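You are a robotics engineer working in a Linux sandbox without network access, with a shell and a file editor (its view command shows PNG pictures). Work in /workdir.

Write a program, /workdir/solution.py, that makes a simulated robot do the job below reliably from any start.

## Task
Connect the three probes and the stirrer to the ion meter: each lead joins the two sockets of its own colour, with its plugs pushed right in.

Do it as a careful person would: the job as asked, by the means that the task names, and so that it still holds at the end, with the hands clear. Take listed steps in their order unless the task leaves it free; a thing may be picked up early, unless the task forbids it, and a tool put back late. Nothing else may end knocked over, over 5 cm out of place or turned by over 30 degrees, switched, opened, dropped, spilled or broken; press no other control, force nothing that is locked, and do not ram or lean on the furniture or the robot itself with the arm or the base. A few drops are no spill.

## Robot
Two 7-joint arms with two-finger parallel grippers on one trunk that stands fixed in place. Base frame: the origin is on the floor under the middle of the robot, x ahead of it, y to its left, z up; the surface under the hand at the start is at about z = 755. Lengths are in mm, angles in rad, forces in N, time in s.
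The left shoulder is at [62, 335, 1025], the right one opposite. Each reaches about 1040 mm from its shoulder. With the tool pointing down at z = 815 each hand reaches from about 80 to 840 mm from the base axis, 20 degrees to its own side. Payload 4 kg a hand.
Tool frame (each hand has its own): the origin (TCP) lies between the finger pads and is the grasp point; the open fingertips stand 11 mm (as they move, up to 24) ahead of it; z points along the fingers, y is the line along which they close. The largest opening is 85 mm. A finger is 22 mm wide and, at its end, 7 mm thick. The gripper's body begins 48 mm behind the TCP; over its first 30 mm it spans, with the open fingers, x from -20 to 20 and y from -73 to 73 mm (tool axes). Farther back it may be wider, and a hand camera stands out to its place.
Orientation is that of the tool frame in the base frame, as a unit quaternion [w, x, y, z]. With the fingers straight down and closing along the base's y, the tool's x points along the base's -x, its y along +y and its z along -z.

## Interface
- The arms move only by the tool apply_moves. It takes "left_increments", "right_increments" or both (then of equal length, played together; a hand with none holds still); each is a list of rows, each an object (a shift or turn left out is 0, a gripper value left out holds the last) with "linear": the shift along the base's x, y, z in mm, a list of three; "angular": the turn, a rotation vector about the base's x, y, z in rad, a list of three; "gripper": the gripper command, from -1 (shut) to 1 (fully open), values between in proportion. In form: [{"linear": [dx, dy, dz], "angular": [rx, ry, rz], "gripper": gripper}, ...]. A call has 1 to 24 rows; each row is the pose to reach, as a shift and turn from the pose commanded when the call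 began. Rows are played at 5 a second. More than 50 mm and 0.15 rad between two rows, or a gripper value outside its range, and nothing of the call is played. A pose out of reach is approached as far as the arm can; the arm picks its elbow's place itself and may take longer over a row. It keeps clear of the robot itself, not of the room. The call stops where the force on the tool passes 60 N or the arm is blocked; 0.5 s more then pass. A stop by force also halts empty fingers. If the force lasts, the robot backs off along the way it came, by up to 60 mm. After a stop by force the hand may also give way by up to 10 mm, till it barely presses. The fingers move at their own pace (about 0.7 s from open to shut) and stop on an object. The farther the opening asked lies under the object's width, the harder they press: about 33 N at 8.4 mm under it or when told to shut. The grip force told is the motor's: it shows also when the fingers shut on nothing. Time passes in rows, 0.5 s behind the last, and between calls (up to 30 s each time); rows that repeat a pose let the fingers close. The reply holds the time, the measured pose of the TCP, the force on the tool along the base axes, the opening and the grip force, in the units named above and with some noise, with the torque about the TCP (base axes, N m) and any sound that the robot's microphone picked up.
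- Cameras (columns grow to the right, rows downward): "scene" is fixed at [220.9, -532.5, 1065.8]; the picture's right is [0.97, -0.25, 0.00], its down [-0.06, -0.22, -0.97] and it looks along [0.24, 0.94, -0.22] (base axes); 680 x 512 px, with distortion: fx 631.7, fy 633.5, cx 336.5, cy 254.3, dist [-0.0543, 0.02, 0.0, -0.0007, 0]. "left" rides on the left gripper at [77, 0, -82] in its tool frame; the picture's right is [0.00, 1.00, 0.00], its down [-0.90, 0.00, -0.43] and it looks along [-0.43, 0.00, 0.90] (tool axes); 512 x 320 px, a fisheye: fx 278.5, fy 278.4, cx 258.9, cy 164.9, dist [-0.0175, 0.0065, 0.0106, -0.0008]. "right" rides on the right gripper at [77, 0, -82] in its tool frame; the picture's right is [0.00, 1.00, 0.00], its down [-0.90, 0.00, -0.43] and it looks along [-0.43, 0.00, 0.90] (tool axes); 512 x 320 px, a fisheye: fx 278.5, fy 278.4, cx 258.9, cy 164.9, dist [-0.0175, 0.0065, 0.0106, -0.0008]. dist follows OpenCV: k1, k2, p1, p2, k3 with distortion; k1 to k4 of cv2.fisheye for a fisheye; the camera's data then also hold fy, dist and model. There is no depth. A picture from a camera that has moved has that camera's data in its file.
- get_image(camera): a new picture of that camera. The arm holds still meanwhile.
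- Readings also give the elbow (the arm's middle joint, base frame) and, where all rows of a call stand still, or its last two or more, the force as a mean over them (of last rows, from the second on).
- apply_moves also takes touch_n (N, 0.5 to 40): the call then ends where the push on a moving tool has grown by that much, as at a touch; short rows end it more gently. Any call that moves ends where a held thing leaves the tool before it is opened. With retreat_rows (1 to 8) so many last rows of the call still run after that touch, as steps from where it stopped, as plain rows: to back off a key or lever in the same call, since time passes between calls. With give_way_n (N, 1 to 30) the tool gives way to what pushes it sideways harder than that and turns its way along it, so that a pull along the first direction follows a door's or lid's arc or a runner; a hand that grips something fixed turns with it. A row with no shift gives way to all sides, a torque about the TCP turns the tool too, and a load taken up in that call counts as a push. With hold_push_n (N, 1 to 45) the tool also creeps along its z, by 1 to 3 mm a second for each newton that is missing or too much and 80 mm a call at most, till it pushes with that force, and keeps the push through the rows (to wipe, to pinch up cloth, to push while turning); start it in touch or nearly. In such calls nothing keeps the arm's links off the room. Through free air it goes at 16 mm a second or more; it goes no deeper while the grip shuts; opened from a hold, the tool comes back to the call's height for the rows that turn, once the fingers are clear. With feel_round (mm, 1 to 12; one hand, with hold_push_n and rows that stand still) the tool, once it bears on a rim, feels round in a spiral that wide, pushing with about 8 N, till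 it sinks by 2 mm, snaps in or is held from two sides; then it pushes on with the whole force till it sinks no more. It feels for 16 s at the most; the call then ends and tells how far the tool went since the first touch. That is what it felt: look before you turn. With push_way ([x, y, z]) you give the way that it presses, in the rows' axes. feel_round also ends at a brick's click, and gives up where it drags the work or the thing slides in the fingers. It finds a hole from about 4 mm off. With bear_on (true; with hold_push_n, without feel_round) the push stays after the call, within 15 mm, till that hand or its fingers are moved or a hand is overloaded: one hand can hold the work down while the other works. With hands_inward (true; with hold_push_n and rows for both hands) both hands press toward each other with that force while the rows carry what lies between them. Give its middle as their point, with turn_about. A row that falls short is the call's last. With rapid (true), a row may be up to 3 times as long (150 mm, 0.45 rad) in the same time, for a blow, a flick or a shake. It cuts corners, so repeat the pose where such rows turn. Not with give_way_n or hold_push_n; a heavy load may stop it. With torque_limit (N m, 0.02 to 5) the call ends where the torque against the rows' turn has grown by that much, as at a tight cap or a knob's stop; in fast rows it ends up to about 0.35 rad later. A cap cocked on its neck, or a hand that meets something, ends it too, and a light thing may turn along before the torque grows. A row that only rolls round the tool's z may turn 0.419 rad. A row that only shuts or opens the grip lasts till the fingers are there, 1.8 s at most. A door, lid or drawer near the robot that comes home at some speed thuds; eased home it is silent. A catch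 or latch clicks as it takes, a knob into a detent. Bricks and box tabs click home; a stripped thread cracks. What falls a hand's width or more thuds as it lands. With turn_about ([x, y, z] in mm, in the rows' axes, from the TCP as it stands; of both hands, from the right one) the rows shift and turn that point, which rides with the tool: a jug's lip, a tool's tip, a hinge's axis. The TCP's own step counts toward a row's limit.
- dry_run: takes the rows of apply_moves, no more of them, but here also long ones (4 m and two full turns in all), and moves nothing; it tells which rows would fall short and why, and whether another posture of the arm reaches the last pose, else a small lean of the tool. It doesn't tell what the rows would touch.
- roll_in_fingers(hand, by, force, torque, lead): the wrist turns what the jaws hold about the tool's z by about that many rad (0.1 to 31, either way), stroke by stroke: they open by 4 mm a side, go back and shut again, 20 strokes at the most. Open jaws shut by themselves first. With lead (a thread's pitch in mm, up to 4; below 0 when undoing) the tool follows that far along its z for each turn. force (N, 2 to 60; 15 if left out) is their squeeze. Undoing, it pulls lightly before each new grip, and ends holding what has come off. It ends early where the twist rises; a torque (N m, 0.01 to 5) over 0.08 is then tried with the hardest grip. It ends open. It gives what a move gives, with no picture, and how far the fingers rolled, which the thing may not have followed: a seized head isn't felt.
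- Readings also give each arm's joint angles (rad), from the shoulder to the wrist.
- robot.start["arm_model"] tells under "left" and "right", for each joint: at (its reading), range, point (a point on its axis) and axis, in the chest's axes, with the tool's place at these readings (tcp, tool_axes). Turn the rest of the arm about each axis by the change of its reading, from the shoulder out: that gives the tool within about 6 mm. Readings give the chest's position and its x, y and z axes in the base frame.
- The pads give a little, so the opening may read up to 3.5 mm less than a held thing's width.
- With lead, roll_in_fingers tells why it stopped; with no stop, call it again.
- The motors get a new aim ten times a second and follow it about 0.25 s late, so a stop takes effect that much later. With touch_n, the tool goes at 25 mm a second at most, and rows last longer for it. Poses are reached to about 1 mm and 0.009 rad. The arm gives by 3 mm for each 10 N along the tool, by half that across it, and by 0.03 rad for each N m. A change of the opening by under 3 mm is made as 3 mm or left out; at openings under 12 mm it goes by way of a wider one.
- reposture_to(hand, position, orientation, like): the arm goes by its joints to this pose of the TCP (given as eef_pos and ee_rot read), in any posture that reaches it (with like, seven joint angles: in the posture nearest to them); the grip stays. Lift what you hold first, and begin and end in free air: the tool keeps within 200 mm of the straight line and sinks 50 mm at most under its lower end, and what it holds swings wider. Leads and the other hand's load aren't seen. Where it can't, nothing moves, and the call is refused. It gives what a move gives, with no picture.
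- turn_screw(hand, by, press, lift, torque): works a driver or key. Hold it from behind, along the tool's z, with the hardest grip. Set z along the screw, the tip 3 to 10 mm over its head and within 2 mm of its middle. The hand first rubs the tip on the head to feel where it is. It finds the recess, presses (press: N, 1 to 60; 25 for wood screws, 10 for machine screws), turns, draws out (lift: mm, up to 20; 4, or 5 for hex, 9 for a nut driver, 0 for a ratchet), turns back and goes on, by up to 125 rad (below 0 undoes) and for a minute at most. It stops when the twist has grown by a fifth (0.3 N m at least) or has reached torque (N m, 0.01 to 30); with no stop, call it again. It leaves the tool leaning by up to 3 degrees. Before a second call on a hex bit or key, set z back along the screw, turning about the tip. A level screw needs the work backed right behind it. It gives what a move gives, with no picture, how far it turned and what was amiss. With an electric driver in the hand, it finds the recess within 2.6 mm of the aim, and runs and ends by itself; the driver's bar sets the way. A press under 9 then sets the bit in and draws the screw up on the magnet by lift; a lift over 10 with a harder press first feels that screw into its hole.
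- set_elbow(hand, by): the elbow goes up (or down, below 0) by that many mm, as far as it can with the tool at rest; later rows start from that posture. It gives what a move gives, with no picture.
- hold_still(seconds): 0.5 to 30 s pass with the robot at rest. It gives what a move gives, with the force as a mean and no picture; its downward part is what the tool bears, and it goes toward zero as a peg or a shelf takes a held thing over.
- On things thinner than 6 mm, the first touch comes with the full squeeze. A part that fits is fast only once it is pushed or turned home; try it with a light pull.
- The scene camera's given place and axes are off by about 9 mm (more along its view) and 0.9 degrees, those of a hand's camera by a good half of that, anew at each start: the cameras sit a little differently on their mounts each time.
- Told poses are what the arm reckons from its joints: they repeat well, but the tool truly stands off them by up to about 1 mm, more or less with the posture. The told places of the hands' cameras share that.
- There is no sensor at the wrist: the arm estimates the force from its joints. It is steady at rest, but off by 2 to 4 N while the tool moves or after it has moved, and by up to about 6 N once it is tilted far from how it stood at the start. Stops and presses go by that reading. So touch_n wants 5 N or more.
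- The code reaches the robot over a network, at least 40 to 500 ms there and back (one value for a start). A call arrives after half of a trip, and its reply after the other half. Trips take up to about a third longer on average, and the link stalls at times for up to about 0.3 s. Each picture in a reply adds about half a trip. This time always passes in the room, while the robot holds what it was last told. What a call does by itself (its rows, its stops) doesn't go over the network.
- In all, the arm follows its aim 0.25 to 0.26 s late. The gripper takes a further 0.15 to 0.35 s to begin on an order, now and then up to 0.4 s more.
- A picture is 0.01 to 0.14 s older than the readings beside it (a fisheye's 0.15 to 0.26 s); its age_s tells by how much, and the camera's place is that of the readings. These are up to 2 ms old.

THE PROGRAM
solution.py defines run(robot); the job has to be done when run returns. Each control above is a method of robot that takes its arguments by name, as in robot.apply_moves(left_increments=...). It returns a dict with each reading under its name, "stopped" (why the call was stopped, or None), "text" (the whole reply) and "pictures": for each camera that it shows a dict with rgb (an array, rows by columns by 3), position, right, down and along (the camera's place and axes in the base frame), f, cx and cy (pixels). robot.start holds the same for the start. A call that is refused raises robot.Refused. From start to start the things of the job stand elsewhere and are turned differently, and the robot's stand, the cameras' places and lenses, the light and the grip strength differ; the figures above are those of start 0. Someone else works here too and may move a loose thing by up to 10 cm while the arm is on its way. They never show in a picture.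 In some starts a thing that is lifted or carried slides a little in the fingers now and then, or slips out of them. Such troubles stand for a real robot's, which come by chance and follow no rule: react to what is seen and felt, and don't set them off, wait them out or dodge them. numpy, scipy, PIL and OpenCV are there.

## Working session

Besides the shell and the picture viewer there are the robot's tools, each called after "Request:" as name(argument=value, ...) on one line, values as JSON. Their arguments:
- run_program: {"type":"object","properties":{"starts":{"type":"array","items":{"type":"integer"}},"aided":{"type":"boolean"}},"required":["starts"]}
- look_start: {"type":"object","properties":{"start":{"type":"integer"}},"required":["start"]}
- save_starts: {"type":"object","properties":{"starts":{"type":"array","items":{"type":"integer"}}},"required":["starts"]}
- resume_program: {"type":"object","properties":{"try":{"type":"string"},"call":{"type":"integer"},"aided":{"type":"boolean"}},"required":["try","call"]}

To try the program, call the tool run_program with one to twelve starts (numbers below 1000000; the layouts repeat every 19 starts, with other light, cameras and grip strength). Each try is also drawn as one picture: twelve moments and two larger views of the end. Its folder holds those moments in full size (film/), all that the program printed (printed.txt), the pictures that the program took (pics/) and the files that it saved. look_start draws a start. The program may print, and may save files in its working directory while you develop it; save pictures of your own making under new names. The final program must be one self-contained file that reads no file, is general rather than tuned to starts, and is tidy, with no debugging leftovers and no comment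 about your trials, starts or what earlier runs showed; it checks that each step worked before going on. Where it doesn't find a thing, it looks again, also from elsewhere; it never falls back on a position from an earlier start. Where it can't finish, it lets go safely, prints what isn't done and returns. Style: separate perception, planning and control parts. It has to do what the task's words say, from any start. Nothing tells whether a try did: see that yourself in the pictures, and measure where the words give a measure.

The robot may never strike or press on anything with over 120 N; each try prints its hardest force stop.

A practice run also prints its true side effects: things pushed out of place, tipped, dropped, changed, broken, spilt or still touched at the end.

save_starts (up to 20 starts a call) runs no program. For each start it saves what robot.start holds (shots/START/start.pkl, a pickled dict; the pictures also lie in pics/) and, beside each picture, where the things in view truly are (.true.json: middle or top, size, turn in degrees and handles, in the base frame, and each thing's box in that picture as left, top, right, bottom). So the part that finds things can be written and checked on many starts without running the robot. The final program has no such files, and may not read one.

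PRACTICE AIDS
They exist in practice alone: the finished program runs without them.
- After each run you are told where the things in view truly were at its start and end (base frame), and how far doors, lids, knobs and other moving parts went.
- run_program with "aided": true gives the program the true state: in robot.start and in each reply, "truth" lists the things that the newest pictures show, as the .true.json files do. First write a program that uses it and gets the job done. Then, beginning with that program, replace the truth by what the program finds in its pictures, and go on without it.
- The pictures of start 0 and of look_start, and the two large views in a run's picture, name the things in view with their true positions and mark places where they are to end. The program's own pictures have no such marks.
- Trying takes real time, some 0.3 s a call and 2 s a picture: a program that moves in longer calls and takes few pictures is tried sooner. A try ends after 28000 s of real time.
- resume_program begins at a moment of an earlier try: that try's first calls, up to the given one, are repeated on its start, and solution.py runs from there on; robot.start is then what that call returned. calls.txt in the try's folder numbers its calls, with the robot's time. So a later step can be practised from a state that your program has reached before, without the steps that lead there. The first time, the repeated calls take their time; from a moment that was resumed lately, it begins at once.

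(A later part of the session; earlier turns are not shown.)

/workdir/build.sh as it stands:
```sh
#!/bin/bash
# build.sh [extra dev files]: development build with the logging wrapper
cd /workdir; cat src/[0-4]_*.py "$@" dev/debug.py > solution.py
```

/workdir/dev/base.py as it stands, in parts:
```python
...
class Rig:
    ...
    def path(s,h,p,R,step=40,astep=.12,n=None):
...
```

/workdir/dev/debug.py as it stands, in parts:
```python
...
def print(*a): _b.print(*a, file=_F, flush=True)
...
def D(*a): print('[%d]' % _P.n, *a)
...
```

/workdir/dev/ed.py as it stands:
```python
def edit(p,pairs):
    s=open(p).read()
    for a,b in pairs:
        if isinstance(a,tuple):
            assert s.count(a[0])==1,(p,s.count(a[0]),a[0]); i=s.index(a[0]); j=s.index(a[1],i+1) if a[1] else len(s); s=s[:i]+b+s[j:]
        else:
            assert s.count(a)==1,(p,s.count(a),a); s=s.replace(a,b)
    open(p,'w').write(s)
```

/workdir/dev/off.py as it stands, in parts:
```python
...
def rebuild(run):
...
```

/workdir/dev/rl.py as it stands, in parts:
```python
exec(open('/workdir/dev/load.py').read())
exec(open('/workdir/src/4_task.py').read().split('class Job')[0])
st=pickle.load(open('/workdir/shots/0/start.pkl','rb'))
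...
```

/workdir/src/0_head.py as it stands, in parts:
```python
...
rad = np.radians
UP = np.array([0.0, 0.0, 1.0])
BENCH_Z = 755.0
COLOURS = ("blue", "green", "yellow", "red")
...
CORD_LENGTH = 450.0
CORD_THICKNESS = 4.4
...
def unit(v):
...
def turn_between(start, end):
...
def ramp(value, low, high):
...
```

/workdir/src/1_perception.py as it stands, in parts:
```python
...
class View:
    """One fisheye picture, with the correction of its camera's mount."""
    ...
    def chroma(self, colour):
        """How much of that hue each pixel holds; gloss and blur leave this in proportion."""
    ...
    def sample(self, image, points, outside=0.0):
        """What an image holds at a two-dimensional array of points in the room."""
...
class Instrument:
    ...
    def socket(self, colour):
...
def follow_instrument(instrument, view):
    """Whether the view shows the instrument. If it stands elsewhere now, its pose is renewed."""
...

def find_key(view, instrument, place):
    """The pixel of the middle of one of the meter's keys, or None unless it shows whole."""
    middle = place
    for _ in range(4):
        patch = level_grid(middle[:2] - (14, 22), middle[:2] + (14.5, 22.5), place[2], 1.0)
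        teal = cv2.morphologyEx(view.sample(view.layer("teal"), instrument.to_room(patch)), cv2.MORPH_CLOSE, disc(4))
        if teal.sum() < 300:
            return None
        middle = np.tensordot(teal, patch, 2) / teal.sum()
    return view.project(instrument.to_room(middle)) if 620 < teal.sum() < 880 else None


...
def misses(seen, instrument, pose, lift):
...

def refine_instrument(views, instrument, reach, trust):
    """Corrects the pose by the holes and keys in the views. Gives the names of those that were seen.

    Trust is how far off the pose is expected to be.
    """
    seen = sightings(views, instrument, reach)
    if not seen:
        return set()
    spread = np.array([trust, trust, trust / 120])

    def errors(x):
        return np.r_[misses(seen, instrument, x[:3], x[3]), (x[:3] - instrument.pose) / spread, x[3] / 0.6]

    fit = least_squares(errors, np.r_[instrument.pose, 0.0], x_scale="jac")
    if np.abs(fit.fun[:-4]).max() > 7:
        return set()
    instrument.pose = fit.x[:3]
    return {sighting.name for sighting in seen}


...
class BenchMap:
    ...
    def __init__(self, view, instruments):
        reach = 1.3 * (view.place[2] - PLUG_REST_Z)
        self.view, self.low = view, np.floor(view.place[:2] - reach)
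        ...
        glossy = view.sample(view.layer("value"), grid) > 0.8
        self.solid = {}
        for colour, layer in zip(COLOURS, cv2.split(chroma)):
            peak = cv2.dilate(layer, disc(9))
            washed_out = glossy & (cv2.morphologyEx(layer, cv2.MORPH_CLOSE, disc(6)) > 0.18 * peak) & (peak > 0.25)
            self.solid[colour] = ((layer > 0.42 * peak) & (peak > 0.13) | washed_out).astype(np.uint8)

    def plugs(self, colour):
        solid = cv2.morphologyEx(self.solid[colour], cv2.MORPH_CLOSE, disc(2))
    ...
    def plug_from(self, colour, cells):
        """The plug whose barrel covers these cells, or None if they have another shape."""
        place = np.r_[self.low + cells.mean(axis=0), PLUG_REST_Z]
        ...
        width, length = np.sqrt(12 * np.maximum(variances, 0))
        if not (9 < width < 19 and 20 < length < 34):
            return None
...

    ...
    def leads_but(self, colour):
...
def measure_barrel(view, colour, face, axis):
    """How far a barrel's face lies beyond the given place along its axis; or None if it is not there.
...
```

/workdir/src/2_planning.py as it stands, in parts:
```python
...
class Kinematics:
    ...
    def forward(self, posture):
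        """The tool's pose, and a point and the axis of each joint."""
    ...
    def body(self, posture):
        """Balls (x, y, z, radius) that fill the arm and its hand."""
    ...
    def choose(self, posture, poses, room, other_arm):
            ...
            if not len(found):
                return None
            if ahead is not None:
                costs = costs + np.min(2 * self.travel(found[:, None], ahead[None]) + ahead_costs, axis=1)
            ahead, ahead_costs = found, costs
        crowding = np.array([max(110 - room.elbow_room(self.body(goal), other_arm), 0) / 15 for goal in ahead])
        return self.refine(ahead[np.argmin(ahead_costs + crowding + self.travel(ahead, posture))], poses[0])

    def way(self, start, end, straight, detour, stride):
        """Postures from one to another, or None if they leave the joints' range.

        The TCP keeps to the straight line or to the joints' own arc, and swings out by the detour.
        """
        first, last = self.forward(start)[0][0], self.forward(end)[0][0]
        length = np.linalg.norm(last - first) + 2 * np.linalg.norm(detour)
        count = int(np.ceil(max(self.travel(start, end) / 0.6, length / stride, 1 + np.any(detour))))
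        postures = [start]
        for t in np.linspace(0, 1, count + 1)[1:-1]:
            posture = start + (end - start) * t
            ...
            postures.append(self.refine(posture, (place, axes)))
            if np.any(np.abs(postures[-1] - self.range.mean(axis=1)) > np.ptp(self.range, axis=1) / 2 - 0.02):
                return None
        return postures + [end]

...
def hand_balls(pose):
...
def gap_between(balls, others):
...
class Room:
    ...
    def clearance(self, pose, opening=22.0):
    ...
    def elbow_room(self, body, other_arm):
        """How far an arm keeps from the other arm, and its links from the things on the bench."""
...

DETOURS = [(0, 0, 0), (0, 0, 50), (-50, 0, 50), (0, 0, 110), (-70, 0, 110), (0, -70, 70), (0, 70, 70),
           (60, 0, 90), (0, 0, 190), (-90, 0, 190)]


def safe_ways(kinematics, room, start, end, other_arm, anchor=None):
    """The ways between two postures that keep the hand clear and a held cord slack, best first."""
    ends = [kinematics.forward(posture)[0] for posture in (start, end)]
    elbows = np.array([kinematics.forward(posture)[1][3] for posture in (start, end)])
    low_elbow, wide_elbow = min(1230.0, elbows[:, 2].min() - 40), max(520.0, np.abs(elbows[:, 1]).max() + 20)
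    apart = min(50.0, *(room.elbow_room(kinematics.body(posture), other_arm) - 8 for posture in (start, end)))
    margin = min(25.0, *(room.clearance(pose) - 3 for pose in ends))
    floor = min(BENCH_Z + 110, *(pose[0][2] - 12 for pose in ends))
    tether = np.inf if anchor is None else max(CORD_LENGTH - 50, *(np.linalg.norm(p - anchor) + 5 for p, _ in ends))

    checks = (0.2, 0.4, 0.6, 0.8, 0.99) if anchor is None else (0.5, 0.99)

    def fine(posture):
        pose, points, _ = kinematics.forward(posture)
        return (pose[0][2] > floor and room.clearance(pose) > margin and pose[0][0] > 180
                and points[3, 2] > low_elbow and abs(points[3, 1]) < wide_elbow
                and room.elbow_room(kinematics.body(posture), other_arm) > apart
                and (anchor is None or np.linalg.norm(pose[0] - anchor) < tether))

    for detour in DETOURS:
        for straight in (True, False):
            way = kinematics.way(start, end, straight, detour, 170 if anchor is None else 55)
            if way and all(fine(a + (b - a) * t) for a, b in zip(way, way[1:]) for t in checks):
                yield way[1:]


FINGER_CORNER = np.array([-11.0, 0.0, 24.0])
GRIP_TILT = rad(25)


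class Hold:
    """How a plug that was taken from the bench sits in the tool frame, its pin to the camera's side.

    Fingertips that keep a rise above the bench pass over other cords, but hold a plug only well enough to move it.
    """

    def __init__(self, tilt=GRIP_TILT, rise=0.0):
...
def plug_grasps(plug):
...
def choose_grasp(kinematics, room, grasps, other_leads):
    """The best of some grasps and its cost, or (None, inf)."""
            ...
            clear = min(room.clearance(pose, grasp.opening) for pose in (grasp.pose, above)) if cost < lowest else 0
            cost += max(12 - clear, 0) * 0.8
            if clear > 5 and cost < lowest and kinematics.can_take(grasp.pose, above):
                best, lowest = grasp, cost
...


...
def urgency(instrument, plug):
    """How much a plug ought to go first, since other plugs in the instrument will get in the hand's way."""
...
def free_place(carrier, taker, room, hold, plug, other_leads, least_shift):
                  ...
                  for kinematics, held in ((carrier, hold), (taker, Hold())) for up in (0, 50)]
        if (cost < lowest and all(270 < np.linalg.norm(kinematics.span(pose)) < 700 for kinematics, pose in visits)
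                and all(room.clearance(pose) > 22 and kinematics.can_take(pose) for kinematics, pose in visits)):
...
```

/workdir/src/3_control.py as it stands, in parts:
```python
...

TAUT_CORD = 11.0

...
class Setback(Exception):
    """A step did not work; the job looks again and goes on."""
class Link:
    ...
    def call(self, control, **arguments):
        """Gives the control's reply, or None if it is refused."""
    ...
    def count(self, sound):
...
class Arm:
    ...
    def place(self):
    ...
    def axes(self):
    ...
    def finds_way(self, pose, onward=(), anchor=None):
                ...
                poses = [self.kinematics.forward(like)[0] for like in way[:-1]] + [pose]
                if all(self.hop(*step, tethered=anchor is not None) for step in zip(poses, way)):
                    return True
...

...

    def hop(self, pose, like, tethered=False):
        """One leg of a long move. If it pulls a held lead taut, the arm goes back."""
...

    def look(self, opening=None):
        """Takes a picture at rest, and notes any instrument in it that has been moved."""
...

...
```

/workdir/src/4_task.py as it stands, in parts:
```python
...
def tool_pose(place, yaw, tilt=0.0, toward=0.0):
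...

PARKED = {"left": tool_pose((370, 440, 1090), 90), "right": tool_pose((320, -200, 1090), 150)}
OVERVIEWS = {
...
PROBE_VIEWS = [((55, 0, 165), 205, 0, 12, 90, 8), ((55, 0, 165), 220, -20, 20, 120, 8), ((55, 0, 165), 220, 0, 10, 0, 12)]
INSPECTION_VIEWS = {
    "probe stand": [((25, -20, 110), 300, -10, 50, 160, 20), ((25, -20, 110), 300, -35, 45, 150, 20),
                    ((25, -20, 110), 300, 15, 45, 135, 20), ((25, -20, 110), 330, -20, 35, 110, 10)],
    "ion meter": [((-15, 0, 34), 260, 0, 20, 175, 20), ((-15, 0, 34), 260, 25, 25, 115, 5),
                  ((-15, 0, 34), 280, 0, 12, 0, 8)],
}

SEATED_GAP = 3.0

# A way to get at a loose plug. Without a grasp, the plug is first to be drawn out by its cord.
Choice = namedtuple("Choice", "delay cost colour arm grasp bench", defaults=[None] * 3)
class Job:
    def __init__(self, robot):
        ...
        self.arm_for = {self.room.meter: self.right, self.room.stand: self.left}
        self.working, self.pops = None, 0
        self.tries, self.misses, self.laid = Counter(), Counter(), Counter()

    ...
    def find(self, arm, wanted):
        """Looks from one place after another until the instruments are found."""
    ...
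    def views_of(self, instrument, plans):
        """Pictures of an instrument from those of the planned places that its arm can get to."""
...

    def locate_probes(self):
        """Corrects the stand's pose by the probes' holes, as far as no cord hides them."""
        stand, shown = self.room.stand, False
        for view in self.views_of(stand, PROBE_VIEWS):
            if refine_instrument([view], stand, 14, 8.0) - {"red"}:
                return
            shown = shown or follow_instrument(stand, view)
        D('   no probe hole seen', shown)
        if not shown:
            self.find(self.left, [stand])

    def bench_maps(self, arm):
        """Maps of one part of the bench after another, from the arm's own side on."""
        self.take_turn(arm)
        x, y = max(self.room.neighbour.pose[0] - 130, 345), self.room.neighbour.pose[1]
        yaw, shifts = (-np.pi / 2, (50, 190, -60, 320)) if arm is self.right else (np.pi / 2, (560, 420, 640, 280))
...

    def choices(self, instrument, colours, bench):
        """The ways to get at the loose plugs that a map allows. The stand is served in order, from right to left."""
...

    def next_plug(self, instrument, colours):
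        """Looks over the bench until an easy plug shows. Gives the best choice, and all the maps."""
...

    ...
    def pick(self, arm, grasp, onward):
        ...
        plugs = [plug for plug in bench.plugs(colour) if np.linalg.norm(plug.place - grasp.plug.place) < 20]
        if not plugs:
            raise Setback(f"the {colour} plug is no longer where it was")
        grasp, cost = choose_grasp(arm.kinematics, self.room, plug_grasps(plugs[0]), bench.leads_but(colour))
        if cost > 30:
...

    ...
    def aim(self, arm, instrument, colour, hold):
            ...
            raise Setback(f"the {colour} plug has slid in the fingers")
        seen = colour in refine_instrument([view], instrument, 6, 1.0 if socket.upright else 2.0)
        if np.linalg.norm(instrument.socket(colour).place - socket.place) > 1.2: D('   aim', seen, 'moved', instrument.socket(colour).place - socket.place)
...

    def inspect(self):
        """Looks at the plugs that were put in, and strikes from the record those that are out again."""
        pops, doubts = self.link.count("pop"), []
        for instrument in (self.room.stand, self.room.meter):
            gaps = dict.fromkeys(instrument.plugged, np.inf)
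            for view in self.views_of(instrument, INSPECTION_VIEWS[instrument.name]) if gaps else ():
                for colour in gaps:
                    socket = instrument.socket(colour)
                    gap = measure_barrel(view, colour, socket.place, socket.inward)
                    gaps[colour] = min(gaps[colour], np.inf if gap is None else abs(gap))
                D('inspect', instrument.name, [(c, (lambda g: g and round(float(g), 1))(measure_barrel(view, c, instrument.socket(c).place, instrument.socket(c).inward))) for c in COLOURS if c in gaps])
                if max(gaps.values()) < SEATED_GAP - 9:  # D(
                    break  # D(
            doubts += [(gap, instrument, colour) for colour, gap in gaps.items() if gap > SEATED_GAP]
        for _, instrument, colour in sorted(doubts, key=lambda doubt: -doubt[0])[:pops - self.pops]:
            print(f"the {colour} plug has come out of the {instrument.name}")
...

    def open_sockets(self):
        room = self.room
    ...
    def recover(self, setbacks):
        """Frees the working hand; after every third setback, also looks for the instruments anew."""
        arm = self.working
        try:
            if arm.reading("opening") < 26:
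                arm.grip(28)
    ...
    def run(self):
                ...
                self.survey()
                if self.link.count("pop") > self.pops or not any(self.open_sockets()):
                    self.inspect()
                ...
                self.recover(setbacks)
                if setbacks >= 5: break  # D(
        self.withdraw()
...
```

View /workdir/start0/pics/000_scene.png

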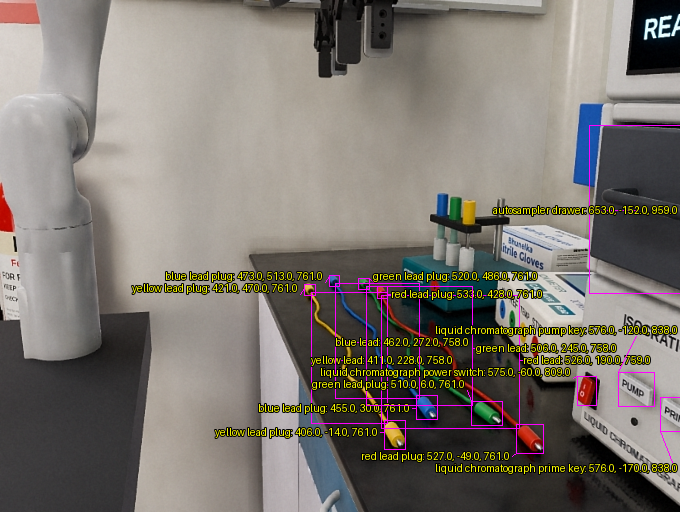

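```bash
cd /workdir && mkdir -p dev/bak021 && cp src/*.py dev/bak021/ && cat > /tmp/e1.py <<'EOF'
exec(open('/workdir/dev/ed.py').read())
edit('/workdir/src/2_planning.py',[
('''        return None


DETOURS''','''        return None

    def hanging_cords(self):
        """Balls along the cords that arch from the probes down to the bench and on to the meter."""
        balls = [np.array([[0.0, 0.0, 0.0, 0.0]])]
        for colour in self.stand.plugged - {"red"}:
            top, end = self.stand.socket(colour).place, self.meter.socket(colour).place
            foot = top + (end - top) * (0.5, 0.74, 0) - (122, 0, 0)
            arch = [top + (foot - top) * share + UP * up for share, up in ((0, 40), (0.25, 65), (0.65, -30), (1, -140))]
            balls += [np.c_[np.linspace(a, b, 6), np.full(6, CORD_THICKNESS)] for a, b in zip(arch, arch[1:])]
        return np.vstack(balls)

    def cord_clearance(self, pose):
        return gap_between(hand_balls(pose), self.hanging_cords())


DETOURS'''),
(('DETOURS = [','FINGER_CORNER = '),'''DETOURS = [(0, 0, 0), (0, 0, 50), (-50, 0, 50), (0, 0, 110), (-70, 0, 110), (0, -70, 70), (0, 70, 70),
           (60, 0, 90), (0, 0, 190), (-90, 0, 190), (-110, 0, 60), (-40, 110, 130)]


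def safe_ways(kinematics, room, start, end, other_arm, anchor=None):
    """The ways between two postures that keep the hand clear and a held cord slack, best first."""
    ends = [kinematics.forward(posture)[0] for posture in (start, end)]
    elbows = np.array([kinematics.forward(posture)[1][3] for posture in (start, end)])
    low_elbow, wide_elbow = min(1230.0, elbows[:, 2].min() - 40), max(520.0, np.abs(elbows[:, 1]).max() + 20)
    apart = min(50.0, *(room.elbow_room(kinematics.body(posture), other_arm) - 8 for posture in (start, end)))
    margin = min(25.0, *(room.clearance(pose) - 3 for pose in ends))
    floor = min(BENCH_Z + 110, *(pose[0][2] - 12 for pose in ends))
    tether = np.inf if anchor is None else max(CORD_LENGTH - 50, *(np.linalg.norm(p - anchor) + 5 for p, _ in ends))
    berths = [(pose[0], room.cord_clearance(pose) - 5) for pose in ends]

    def fine(posture):
        pose, points, _ = kinematics.forward(posture)
        return (pose[0][2] > floor and room.clearance(pose) > margin and pose[0][0] > 180
                and points[3, 2] > low_elbow and abs(points[3, 1]) < wide_elbow
                and room.elbow_room(kinematics.body(posture), other_arm) > apart
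                and (anchor is None or np.linalg.norm(pose[0] - anchor) < tether))

    def snagging(posture):
        pose = kinematics.forward(posture)[0]
        berth = min(55.0, *(gap + 0.25 * np.linalg.norm(pose[0] - place) for place, gap in berths))
        return berth - room.cord_clearance(pose)

    stride, checks = (170, (0.2, 0.4, 0.6, 0.8, 0.99)) if anchor is None else (55, (0.5, 0.99))
    risky = []
    for detour, straight in product(DETOURS, (True, False)):
        way = kinematics.way(start, end, straight, detour, stride)
        postures = [a + (b - a) * t for a, b in zip(way, way[1:]) for t in checks]
        if way and all(map(fine, postures)):
            risk = max(map(snagging, postures))
            if risk > 0:
                risky.append((risk + np.linalg.norm(detour) / 20, way))
            else:
                yield way[1:]
    if risky: D('   risky way', ends[0][0], ends[1][0], 'risk %.0f' % min(r for r, _ in risky), 'ends', [round(g) for _, g in berths])
    yield from (way[1:] for _, way in sorted(risky, key=lambda choice: choice[0]))


'''),
('''        """Postures from one to another, or None if they leave the joints' range.
''','''        """Postures from one to another; none if they leave the joints' range.
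'''),
('''/ 2 - 0.02):
                return None''','''/ 2 - 0.02):
                return []'''),
('''            cost += max(12 - clear, 0) * 0.8
''','''            cost += max(12 - clear, 0) * 0.8 + 0.08 * max(40 - room.cord_clearance(above), 0)
'''),
('''        if (cost < lowest and all(270 <''','''        cost += 1.5 * max(50 - room.cord_clearance(visits[-1][1]), 0)
        if (cost < lowest and all(270 <'''),
])
edit('/workdir/src/3_control.py',[
('TAUT_CORD = 11.0','TAUT_CORD = 10.0'),
('all(self.hop(*step, tethered=anchor is not None) for step in zip(poses, way))','all(self.hop(*step) for step in zip(poses, way))'),
(('    def hop(self','    def look(self'),'''    def reposture(self, pose, like):
        x, y, z, w = Rotation.from_matrix(pose[1]).as_quat().tolist()
        reply = self.link.call("reposture_to", hand=self.side, position=pose[0].tolist(), orientation=[w, x, y, z],
                               like=like.tolist())
        if reply is not None and reply["stopped"]:
            raise Setback(f"the {self.side} arm was stopped: {reply['stopped']}")

    def hop(self, pose, like):
        """One leg of a long move. Tells whether the arm got there. If it pulls a lead taut, it goes back."""
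        before, pull = (self.pose, self.posture), np.linalg.norm(self.force)
        self.reposture(pose, like)
        if np.linalg.norm(self.force) > max(TAUT_CORD, pull):
            self.reposture(*before)
            raise Setback(f"the {self.side} hand pulls on a lead that is caught")
        return np.linalg.norm(self.place - pose[0]) < 5 and np.linalg.norm(turn_between(self.axes, pose[1])) < 0.05

'''),
])
edit('/workdir/src/4_task.py',[
('tool_pose((370, 440, 1090), 90)','tool_pose((265, 470, 1110), 90)'),
])
EOF
python3 /tmp/e1.py && cat dev/load.py && ls /tmp/set.pkl && (python3 dev/t26.py 0 1.0 > /tmp/o0 & python3 dev/t26.py 1 1.0 > /tmp/o1; wait; cat /tmp/o0 /tmp/o1)
```

```text
import pickle,json,glob,time,sys,os
for f in sorted(glob.glob('/workdir/src/[0-2]_*.py')): exec(compile(open(f).read(),f,'exec'))
np.set_printoptions(precision=1,suppress=True,linewidth=170)
def load(run):
    """list of dicts per picture: call, side, pic, rd (readings), truth"""
    d=f'/workdir/runs/{run}'; log=pickle.load(open(d+'/log.pkl','rb'))
    files=[f for f in sorted(glob.glob(d+'/pics/*.png'),key=lambda f:int(os.path.basename(f).split('_')[0])) if not os.path.basename(f).startswith('000_')]
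    out=[]; rd={}; k=0
    for n,(name,kw,rep) in enumerate(log):
        if 'time' in rep: rd=rep
        if name=='get_image':
            pic=dict(rep['pictures'][kw['camera']]); pic['rgb']=cv2.imread(files[k])[...,::-1].copy()
            assert kw['camera'] in files[k]
            out.append(dict(call=n,side=kw['camera'],pic=pic,rd=rd,truth=rep.get('truth'),file=files[k])); k+=1
    return out,log
def mont(ims,cols,out='/workdir/v/m.png'):
    h=max(i.shape[0] for i in ims); w=max(i.shape[1] for i in ims)
    ims=[(np.clip(i,0,1)*255).astype(np.uint8) if i.dtype!=np.uint8 else i for i in ims]
    ims=[np.dstack([i]*3) if i.ndim==2 else i for i in ims]
    ims=[np.pad(i,((0,h-i.shape[0]+2),(0,w-i.shape[1]+2),(0,0)),constant_values=128) for i in ims]
    while len(ims)%cols: ims.append(np.zeros_like(ims[0]))
    cv2.imwrite(out,np.vstack([np.hstack(ims[i:i+cols]) for i in range(0,len(ims),cols)])[...,::-1])
/tmp/set.pkl
546 true percentiles 0,1,5,50
 [[  0.26   0.33   0.68   0.  ]
 [  0.32   0.46   0.72   0.  ]
 [  0.35   0.58   0.82  77.75]
 [  0.53   0.81   1.03 199.  ]]
low cord [(('red', '18', 230), np.int64(1)), (('red', '18', 252), np.int64(1)), (('yellow', '7', 293), np.int64(0)), (('blue', '9', 220), np.int64(0)), (('blue', '9', 235), np.int64(0)), (('blue', '9', 274), np.int64(0)), (('blue', '255', 388), np.int64(0)), (('blue', '334', 441), np.int64(0))]
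[  0.44   0.56   0.86 224.   531.42 158.85] blue 13 469
[  0.41   0.86   0.74   0.   712.08 248.09] yellow 6 476
[  0.16   0.29   0.31   4.   637.9   86.66] yellow 100 236
[  0.34   0.58   0.94 110.   558.51 172.82] green 412 571
[  0.56   0.77   0.95 210.   536.07 128.97] yellow 412 571
[  0.53   0.75   1.15 306.   512.45  83.95] red 412 571
[  0.53   0.62   1.08 184.   608.27 218.94] blue 412 618
[  0.55   0.78   1.07 227.   604.82 234.46] blue 412 673
[  0.55   0.83   0.98 230.   555.78 145.34] yellow 412 673
[  0.58   0.92   0.84 275.   555.02 118.38] yellow 412 705
534 true percentiles 0,1,5,50
 [[  0.29   0.34   0.69   0.  ]
 [  0.31   0.45   0.77   0.  ]
 [  0.34   0.57   0.84 130.6 ]
 [  0.52   0.8    1.03 193.  ]]
low cord [(('blue', '12', 366), np.int64(0)), (('yellow', '14', 292), np.int64(0)), (('yellow', '15', 129), np.int64(0)), (('blue', '16', 296), np.int64(0)), (('blue', '177', 305), np.int64(0)), (('yellow', '493', 379), np.int64(0)), (('yellow', '781', 69), np.int64(12)), (('blue', '935', 310), np.int64(0))]
[   0.14    0.91    0.21    0.    320.19 -235.67] red 12 242
[  0.13   0.6    0.19   0.   306.77 343.97] yellow 12 366
[  0.41   0.82   0.76   0.   712.55 248.51] yellow 6 456
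[  0.18   0.31   0.33   1.   637.56  87.01] yellow 100 268
[  0.63   0.93   0.9  282.   555.24 117.31] yellow 412 544
[  0.38   0.63   0.99 235.   561.68 171.3 ] green 412 567
[  0.65   0.83   1.04 263.   539.43 127.39] yellow 412 567
[  0.64   0.85   1.24 287.   515.89  82.61] red 412 567
[  0.55   0.79   1.06 226.   604.81 234.59] blue 412 717
[  0.55   0.83   0.98 226.   555.85 145.39] yellow 412 717
[  0.33   0.8    0.53 219.   344.17 417.23] yellow 412 769
```

```bash
cd /workdir && cat > /tmp/e2.py <<'EOF'
exec(open('/workdir/dev/ed.py').read())
edit('/workdir/src/1_perception.py',[
('''        self.solid = {}
        for colour, layer in zip(COLOURS, cv2.split(chroma)):
''','''        self.solid, self.vivid = {}, {}
        for colour, layer in zip(COLOURS, cv2.split(chroma)):
'''),
(''' | washed_out).astype(np.uint8)
''',''' | washed_out).astype(np.uint8)
            self.vivid[colour] = layer > max(0.17, 0.45 * np.percentile(view.chroma(colour), 99.95))
'''),
('''or None if they have another shape."""''','''or None if they have another shape or are a mere reflection."""'''),
('''        if not (9 < width < 19 and 20 < length < 34):''','''        if not (9 < width < 19 and 20 < length < 34 and self.vivid[colour][tuple(cells.T)].any()):'''),
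('def refine_instrument(views, instrument, reach, trust):','def refine_instrument(views, instrument, reach, trust, height_trust=0.6):'),
('x[3] / 0.6]','x[3] / height_trust]'),
('''def find_key(''','''def shows_plug(view, socket, colour):
    """How well a view shows a plug that is right in: its barrel before the socket, and its black sleeve behind that."""
    across = unit(np.cross(socket.place - view.place, socket.inward))
    lines = socket.place + np.arange(-4, 5)[:, None, None] * across - np.arange(16, 35)[:, None] * socket.inward
    coloured = view.sample(view.layer(colour), lines)
    return float(coloured[:, :8].mean(axis=1).max() - coloured[:, -4:].mean())


def find_key('''),
])
edit('/workdir/src/4_task.py',[
(('INSPECTION_VIEWS = {','# A way to get'),'''INSPECTION_VIEWS = {
    "probe stand": [((25, -20, 110), 320, -10, 40, 160, 20), ((25, -20, 110), 320, -35, 40, 150, 20),
                    ((25, -20, 110), 320, 15, 40, 135, 20), ((25, -20, 110), 330, -20, 35, 110, 10)],
    "ion meter": [((-15, 0, 34), 260, 0, 20, 175, 20), ((-15, 0, 34), 260, 25, 25, 115, 5),
                  ((-15, 0, 34), 280, 0, 12, 0, 8)],
}

'''),
('''        self.working, self.pops = None, 0
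''','''        self.working, self.probes_at, self.pops, self.ghosts = None, None, 0, []
'''),
(('    def locate_probes','    def bench_maps'),'''    def locate_probes(self):
        """Corrects the stand's pose by the probes' holes, as far as no cord hides them, unless that still holds."""
        stand, shown = self.room.stand, False
        if self.probes_at is not None and np.linalg.norm(self.probes_at - stand.socket("green").place) < 3:
            return
        for view in self.views_of(stand, PROBE_VIEWS):
            if refine_instrument([view], stand, 14, 8.0) - {"red"}:
                self.probes_at = stand.socket("green").place
                return
            shown = shown or follow_instrument(stand, view)
        D('   no probe hole seen', shown)
        if not shown:
            self.find(self.left, [stand])

'''),
(('    def choices(','    def next_plug'),'''    def loose_plugs(self, colour, bench):
        """The plugs of a colour before the instruments, but for those that a close look has failed to find."""
        back = max(self.room.meter.pose[0], self.room.stand.pose[0]) + 50
        ghosts = [ghost.place for ghost in self.ghosts if ghost.colour == colour]
        return [plug for plug in bench.plugs(colour)
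                if plug.place[0] < back and all(np.linalg.norm(plug.place - ghost) > 12 for ghost in ghosts)]

    def choices(self, instrument, colours, bench):
        """The ways to get at the loose plugs that a map allows. The stand is served in order, from right to left."""
        room = self.room
        for rank, colour in enumerate(colours):
            wait = 8 * self.tries[instrument, colour] + 60 * rank * (instrument is room.stand)
            by_cord = 24 + 5 * self.tries["fetch", colour]
            inserter, other_leads = self.inserter(instrument, colour), bench.leads_but(colour)
            yield Choice(wait, by_cord, colour)
            for plug in self.loose_plugs(colour, bench):
                far_end = 30 * ramp(plug.place[1] - room.meter.pose[1], 130, 230) * (instrument is room.meter)
                delay = wait - urgency(instrument, plug) * (instrument is room.meter and not far_end)
                yield Choice(delay, by_cord, colour)
                for arm in (inserter, inserter.other):
                    grasp, cost = choose_grasp(arm.kinematics, room, plug_grasps(plug), other_leads)
                    cost += far_end + 4 * (arm is not inserter) + 7 * self.misses[arm, instrument, colour]
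                    D('  ', colour, arm.side, plug.place[:2], round(np.degrees(plug.yaw)), 'cost %.1f %+.1f' % (cost, delay)) if cost > 8 and arm is inserter and delay < 50 and far_end < 30 else None
                    if grasp is not None:
                        yield Choice(delay, cost, colour, arm, grasp, bench)

'''),
('''        if not plugs:
            raise Setback(f"the {colour} plug is no longer where it was")''','''        if not plugs:
            self.ghosts.append(grasp.plug)
            raise Setback(f"the {colour} plug is no longer where it was")'''),
('refine_instrument([view], instrument, 6, 1.0 if socket.upright else 2.0)','refine_instrument([view], instrument, 6, *((1.0, 3.0) if socket.upright else (2.0, 0.6)))'),
(('    def inspect(','    def open_sockets'),'''    def inspect(self):
        """After a plug was heard to pop out, looks which one it is and strikes it from the record."""
        pops, shown = self.link.count("pop"), {}
        for instrument in (self.room.stand, self.room.meter):
            views = list(self.views_of(instrument, INSPECTION_VIEWS[instrument.name])) if instrument.plugged else []
            for colour in instrument.plugged if views else ():
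                shown[instrument, colour] = max(shows_plug(view, instrument.socket(colour), colour) for view in views)
        D('inspect', [(i.name, c, round(v, 2)) for (i, c), v in shown.items()])
        for instrument, colour in sorted(shown, key=shown.get)[:pops - self.pops]:
            if shown[instrument, colour] < 0.7:
                print(f"the {colour} plug has come out of the {instrument.name}")
                instrument.plugged.discard(colour)
        self.pops = pops

'''),
('''        arm = self.working
        try:
''','''        arm, self.probes_at = self.working, None
        try:
'''),
('if self.link.count("pop") > self.pops or not any(self.open_sockets()):','if self.link.count("pop") > self.pops:'),
('if setbacks >= 5: break  # D(','if setbacks >= 8: break  # D('),
])
EOF
python3 /tmp/e2.py && cat > dev/t31.py <<'EOF'
# shows_plug on logged pictures; measure_barrel on held plugs with other exposure
exec(open('/workdir/dev/off.py').read())
def expose(rgb,g): return (np.clip((rgb/255.)**2.2*g,0,1)**(1/2.2)*255).astype(np.uint8)
from collections import defaultdict
R=defaultdict(list); bad=[]
for d in sorted(glob.glob('/workdir/runs/021_*'))[int(sys.argv[1])::2]:
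    run=os.path.basename(d)
    if '412' in run: continue
    room,K,view,pics,log=rebuild(run)
    for p in pics:
        s=p['side']; rd=p['rd']
        if not 9<rd[s+'_opening']<20: continue
        w,x,y,z=rd[s+'_ee_rot']; axes=Rotation.from_quat([x,y,z,w]).as_matrix(); place=np.array(rd[s+'_eef_pos'])
        ts=[t for t in p['truth'] if t['name'].endswith('lead plug')]
        if not ts: continue
        t=min(ts,key=lambda t:np.linalg.norm(t['centre']-place)); c=t['name'].split()[0]
        v=view(p['call']); best=None
        for tilt in (25,38,50,12):
            h=Hold(rad(tilt)); e=np.linalg.norm(place+axes@(h.face-14*h.axis)-t['centre'])
            if best is None or e<best[0]: best=e,h
        h=best[1]; out=[]
        mount=np.r_[v.told_axes@(v.place-v.told_place),Rotation.from_matrix(v.told_axes@v.axes.T).as_rotvec()]
        for g in (1,0.4,1.7,2.6):
            vv=View(dict(p['pic'],rgb=expose(p['pic']['rgb'],g)),mount)
            out.append(measure_barrel(vv,c,place+axes@h.face,axes@h.axis))
        for g,o in zip((1,0.4,1.7,2.6),out):
            R[g].append(np.nan if o is None or out[0] is None else o-out[0])
            if o is None or out[0] is not None and abs(o-out[0])>1.5: bad.append((run[9:],p['call'],c,g,o and round(o,1),out[0] and round(out[0],1)))
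for g in R: a=np.array(R[g]); print(g,len(a),'none',np.isnan(a).sum(),'pct',np.nanpercentile(a,[0,5,50,95,100]))
print(bad[:25])
EOF
(python3 dev/t31.py 0 > /tmp/o0 2>&1 & python3 dev/t31.py 1 > /tmp/o1 2>&1; wait; cat /tmp/o0 /tmp/o1)
```

```text
1 97 none 0 pct [0. 0. 0. 0. 0.]
0.4 97 none 0 pct [-0.2 -0.1  0.   0.1  0.2]
1.7 97 none 0 pct [-0.2 -0.1  0.   0.   0.1]
2.6 97 none 0 pct [-0.4 -0.2  0.   0.1  0.1]
[]
1 129 none 0 pct [0. 0. 0. 0. 0.]
0.4 129 none 0 pct [-0.1 -0.1  0.   0.1  0.2]
1.7 129 none 0 pct [-0.2 -0.1  0.   0.1  0.1]
2.6 129 none 0 pct [-1.4 -0.2  0.   0.   0.1]
[]
```

```bash
cd /workdir && cat > dev/t32.py <<'EOF'
exec(open('/workdir/dev/off.py').read())
for d in sorted(glob.glob('/workdir/runs/021_*')):
    run=os.path.basename(d)
    if '412' in run or '100' in run: continue
    room,K,view,pics,log=rebuild(run)
    out=[]
    for inst,side in ((room.stand,'left'),(room.meter,'right')):
        ps=[p for p in pics if p['side']==side]
        full=[view(p['call']) for p in [p for p in pics[-7:] if p['side']==side]]
        empty=[view(p['call']) for p in ps[1:5]]
        out.append([round(max(shows_plug(v,inst.socket(c),c) for v in full),2) for c in COLOURS]); out.append([round(max(shows_plug(v,inst.socket(c),c) for v in empty),2) for c in COLOURS])
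    print(run[9:],*out)
EOF
python3 dev/t32.py
```

```text
177 [0.88, 1.0, 1.0, 0.96] [1.0, 0.99, 1.0, 0.0] [0.98, 1.0, 0.96, 0.96] [0.0, 0.0, 0.0, 0.0]
255 [1.0, 1.0, 1.0, 0.91] [1.0, 0.09, 1.0, 0.0] [1.0, 1.0, 0.92, 0.95] [0.0, 0.0, 0.09, 0.0]
334 [0.86, 0.97, 1.0, 1.0] [1.0, 0.98, 0.98, 0.0] [1.0, 1.0, 1.0, 1.0] [0.0, 0.0, 0.01, 0.0]
493 [0.86, 1.0, 0.99, 1.0] [0.65, 0.99, 1.0, 0.0] [0.98, 1.0, 0.96, 0.98] [0.0, 0.0, 0.03, 0.0]
565 [1.0, 1.0, 0.96, 1.0] [1.0, 0.88, 1.0, 0.0] [1.0, 0.99, 0.88, 0.87] [0.0, 0.0, 0.01, 0.0]
627 [0.79, 1.0, 1.0, 1.0] [1.0, 0.34, 1.0, 0.0] [1.0, 0.99, 0.97, 0.96] [0.0, 0.0, 0.0, 0.0]
704 [0.94, 1.0, 1.0, 0.81] [1.0, 0.33, 1.0, 0.0] [0.97, 0.99, 0.75, 0.86] [0.0, 0.0, 0.28, 0.0]
781 [0.49, 0.98, 0.98, 1.0] [1.0, 0.62, 0.95, 0.0] [0.97, 0.99, 0.95, 0.98] [0.0, 0.0, 0.0, 0.0]
858 [0.92, 1.0, 1.0, 0.99] [0.86, 0.04, 1.0, 0.0] [0.98, 1.0, 0.99, 0.99] [0.0, 0.0, 0.0, 0.0]
935 [1.0, 1.0, 0.82, 0.89] [1.0, 0.41, 1.0, 0.0] [0.98, 1.0, 0.98, 0.92] [0.0, 0.0, 0.0, 0.0]
```

```bash
cd /workdir && sed -i 's/ps\[1:5\]/ps[1:2]/' dev/t32.py && python3 dev/t32.py | cut -c1-60 && ./build.sh && python3 -c "import ast;ast.parse(open('solution.py').read())" && cp solution.py dev/solution_022.py && cat dev/dbg.sh
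```

```text
177 [0.88, 1.0, 1.0, 0.96] [0.0, 0.0, -0.84, 0.0] [0.98, 1.0
255 [1.0, 1.0, 1.0, 0.91] [0.0, 0.0, -0.51, 0.0] [1.0, 1.0, 
334 [0.86, 0.97, 1.0, 1.0] [0.0, 0.0, 0.0, 0.0] [1.0, 1.0, 1
493 [0.86, 1.0, 0.99, 1.0] [0.05, 0.0, -0.49, -0.01] [0.98, 
565 [1.0, 1.0, 0.96, 1.0] [0.0, 0.0, -0.15, 0.0] [1.0, 0.99,
627 [0.79, 1.0, 1.0, 1.0] [-0.02, 0.0, 0.0, 0.0] [1.0, 0.99,
704 [0.94, 1.0, 1.0, 0.81] [0.16, 0.0, 0.0, -0.0] [0.97, 0.9
781 [0.49, 0.98, 0.98, 1.0] [-0.0, 0.0, 0.0, 0.0] [0.97, 0.9
858 [0.92, 1.0, 1.0, 0.99] [0.28, 0.0, -0.13, 0.0] [0.98, 1.
935 [1.0, 1.0, 0.82, 0.89] [-0.09, 0.0, 0.0, -0.0] [0.98, 1.
#!/bin/bash
# dbg.sh run starts... : compact debug text
r=$1; shift
for s in "$@"; do echo "=== $s"; grep -v -E "right ion meter|right chromatograph|left probe stand|MOVED|probe .* moved| mount " runs/${r}_start$s/debug.txt | sed -E 's/  +/ /g; s/\[ /[/g; s/ \]/]/g; s/T\(ax,side,top\)/T/; s/tilt\/skew \[25\. 0\.\] 0.0 cost 0.0 //; s/; the commanded pose.*//' | cut -c1-${W:-260}; done
```

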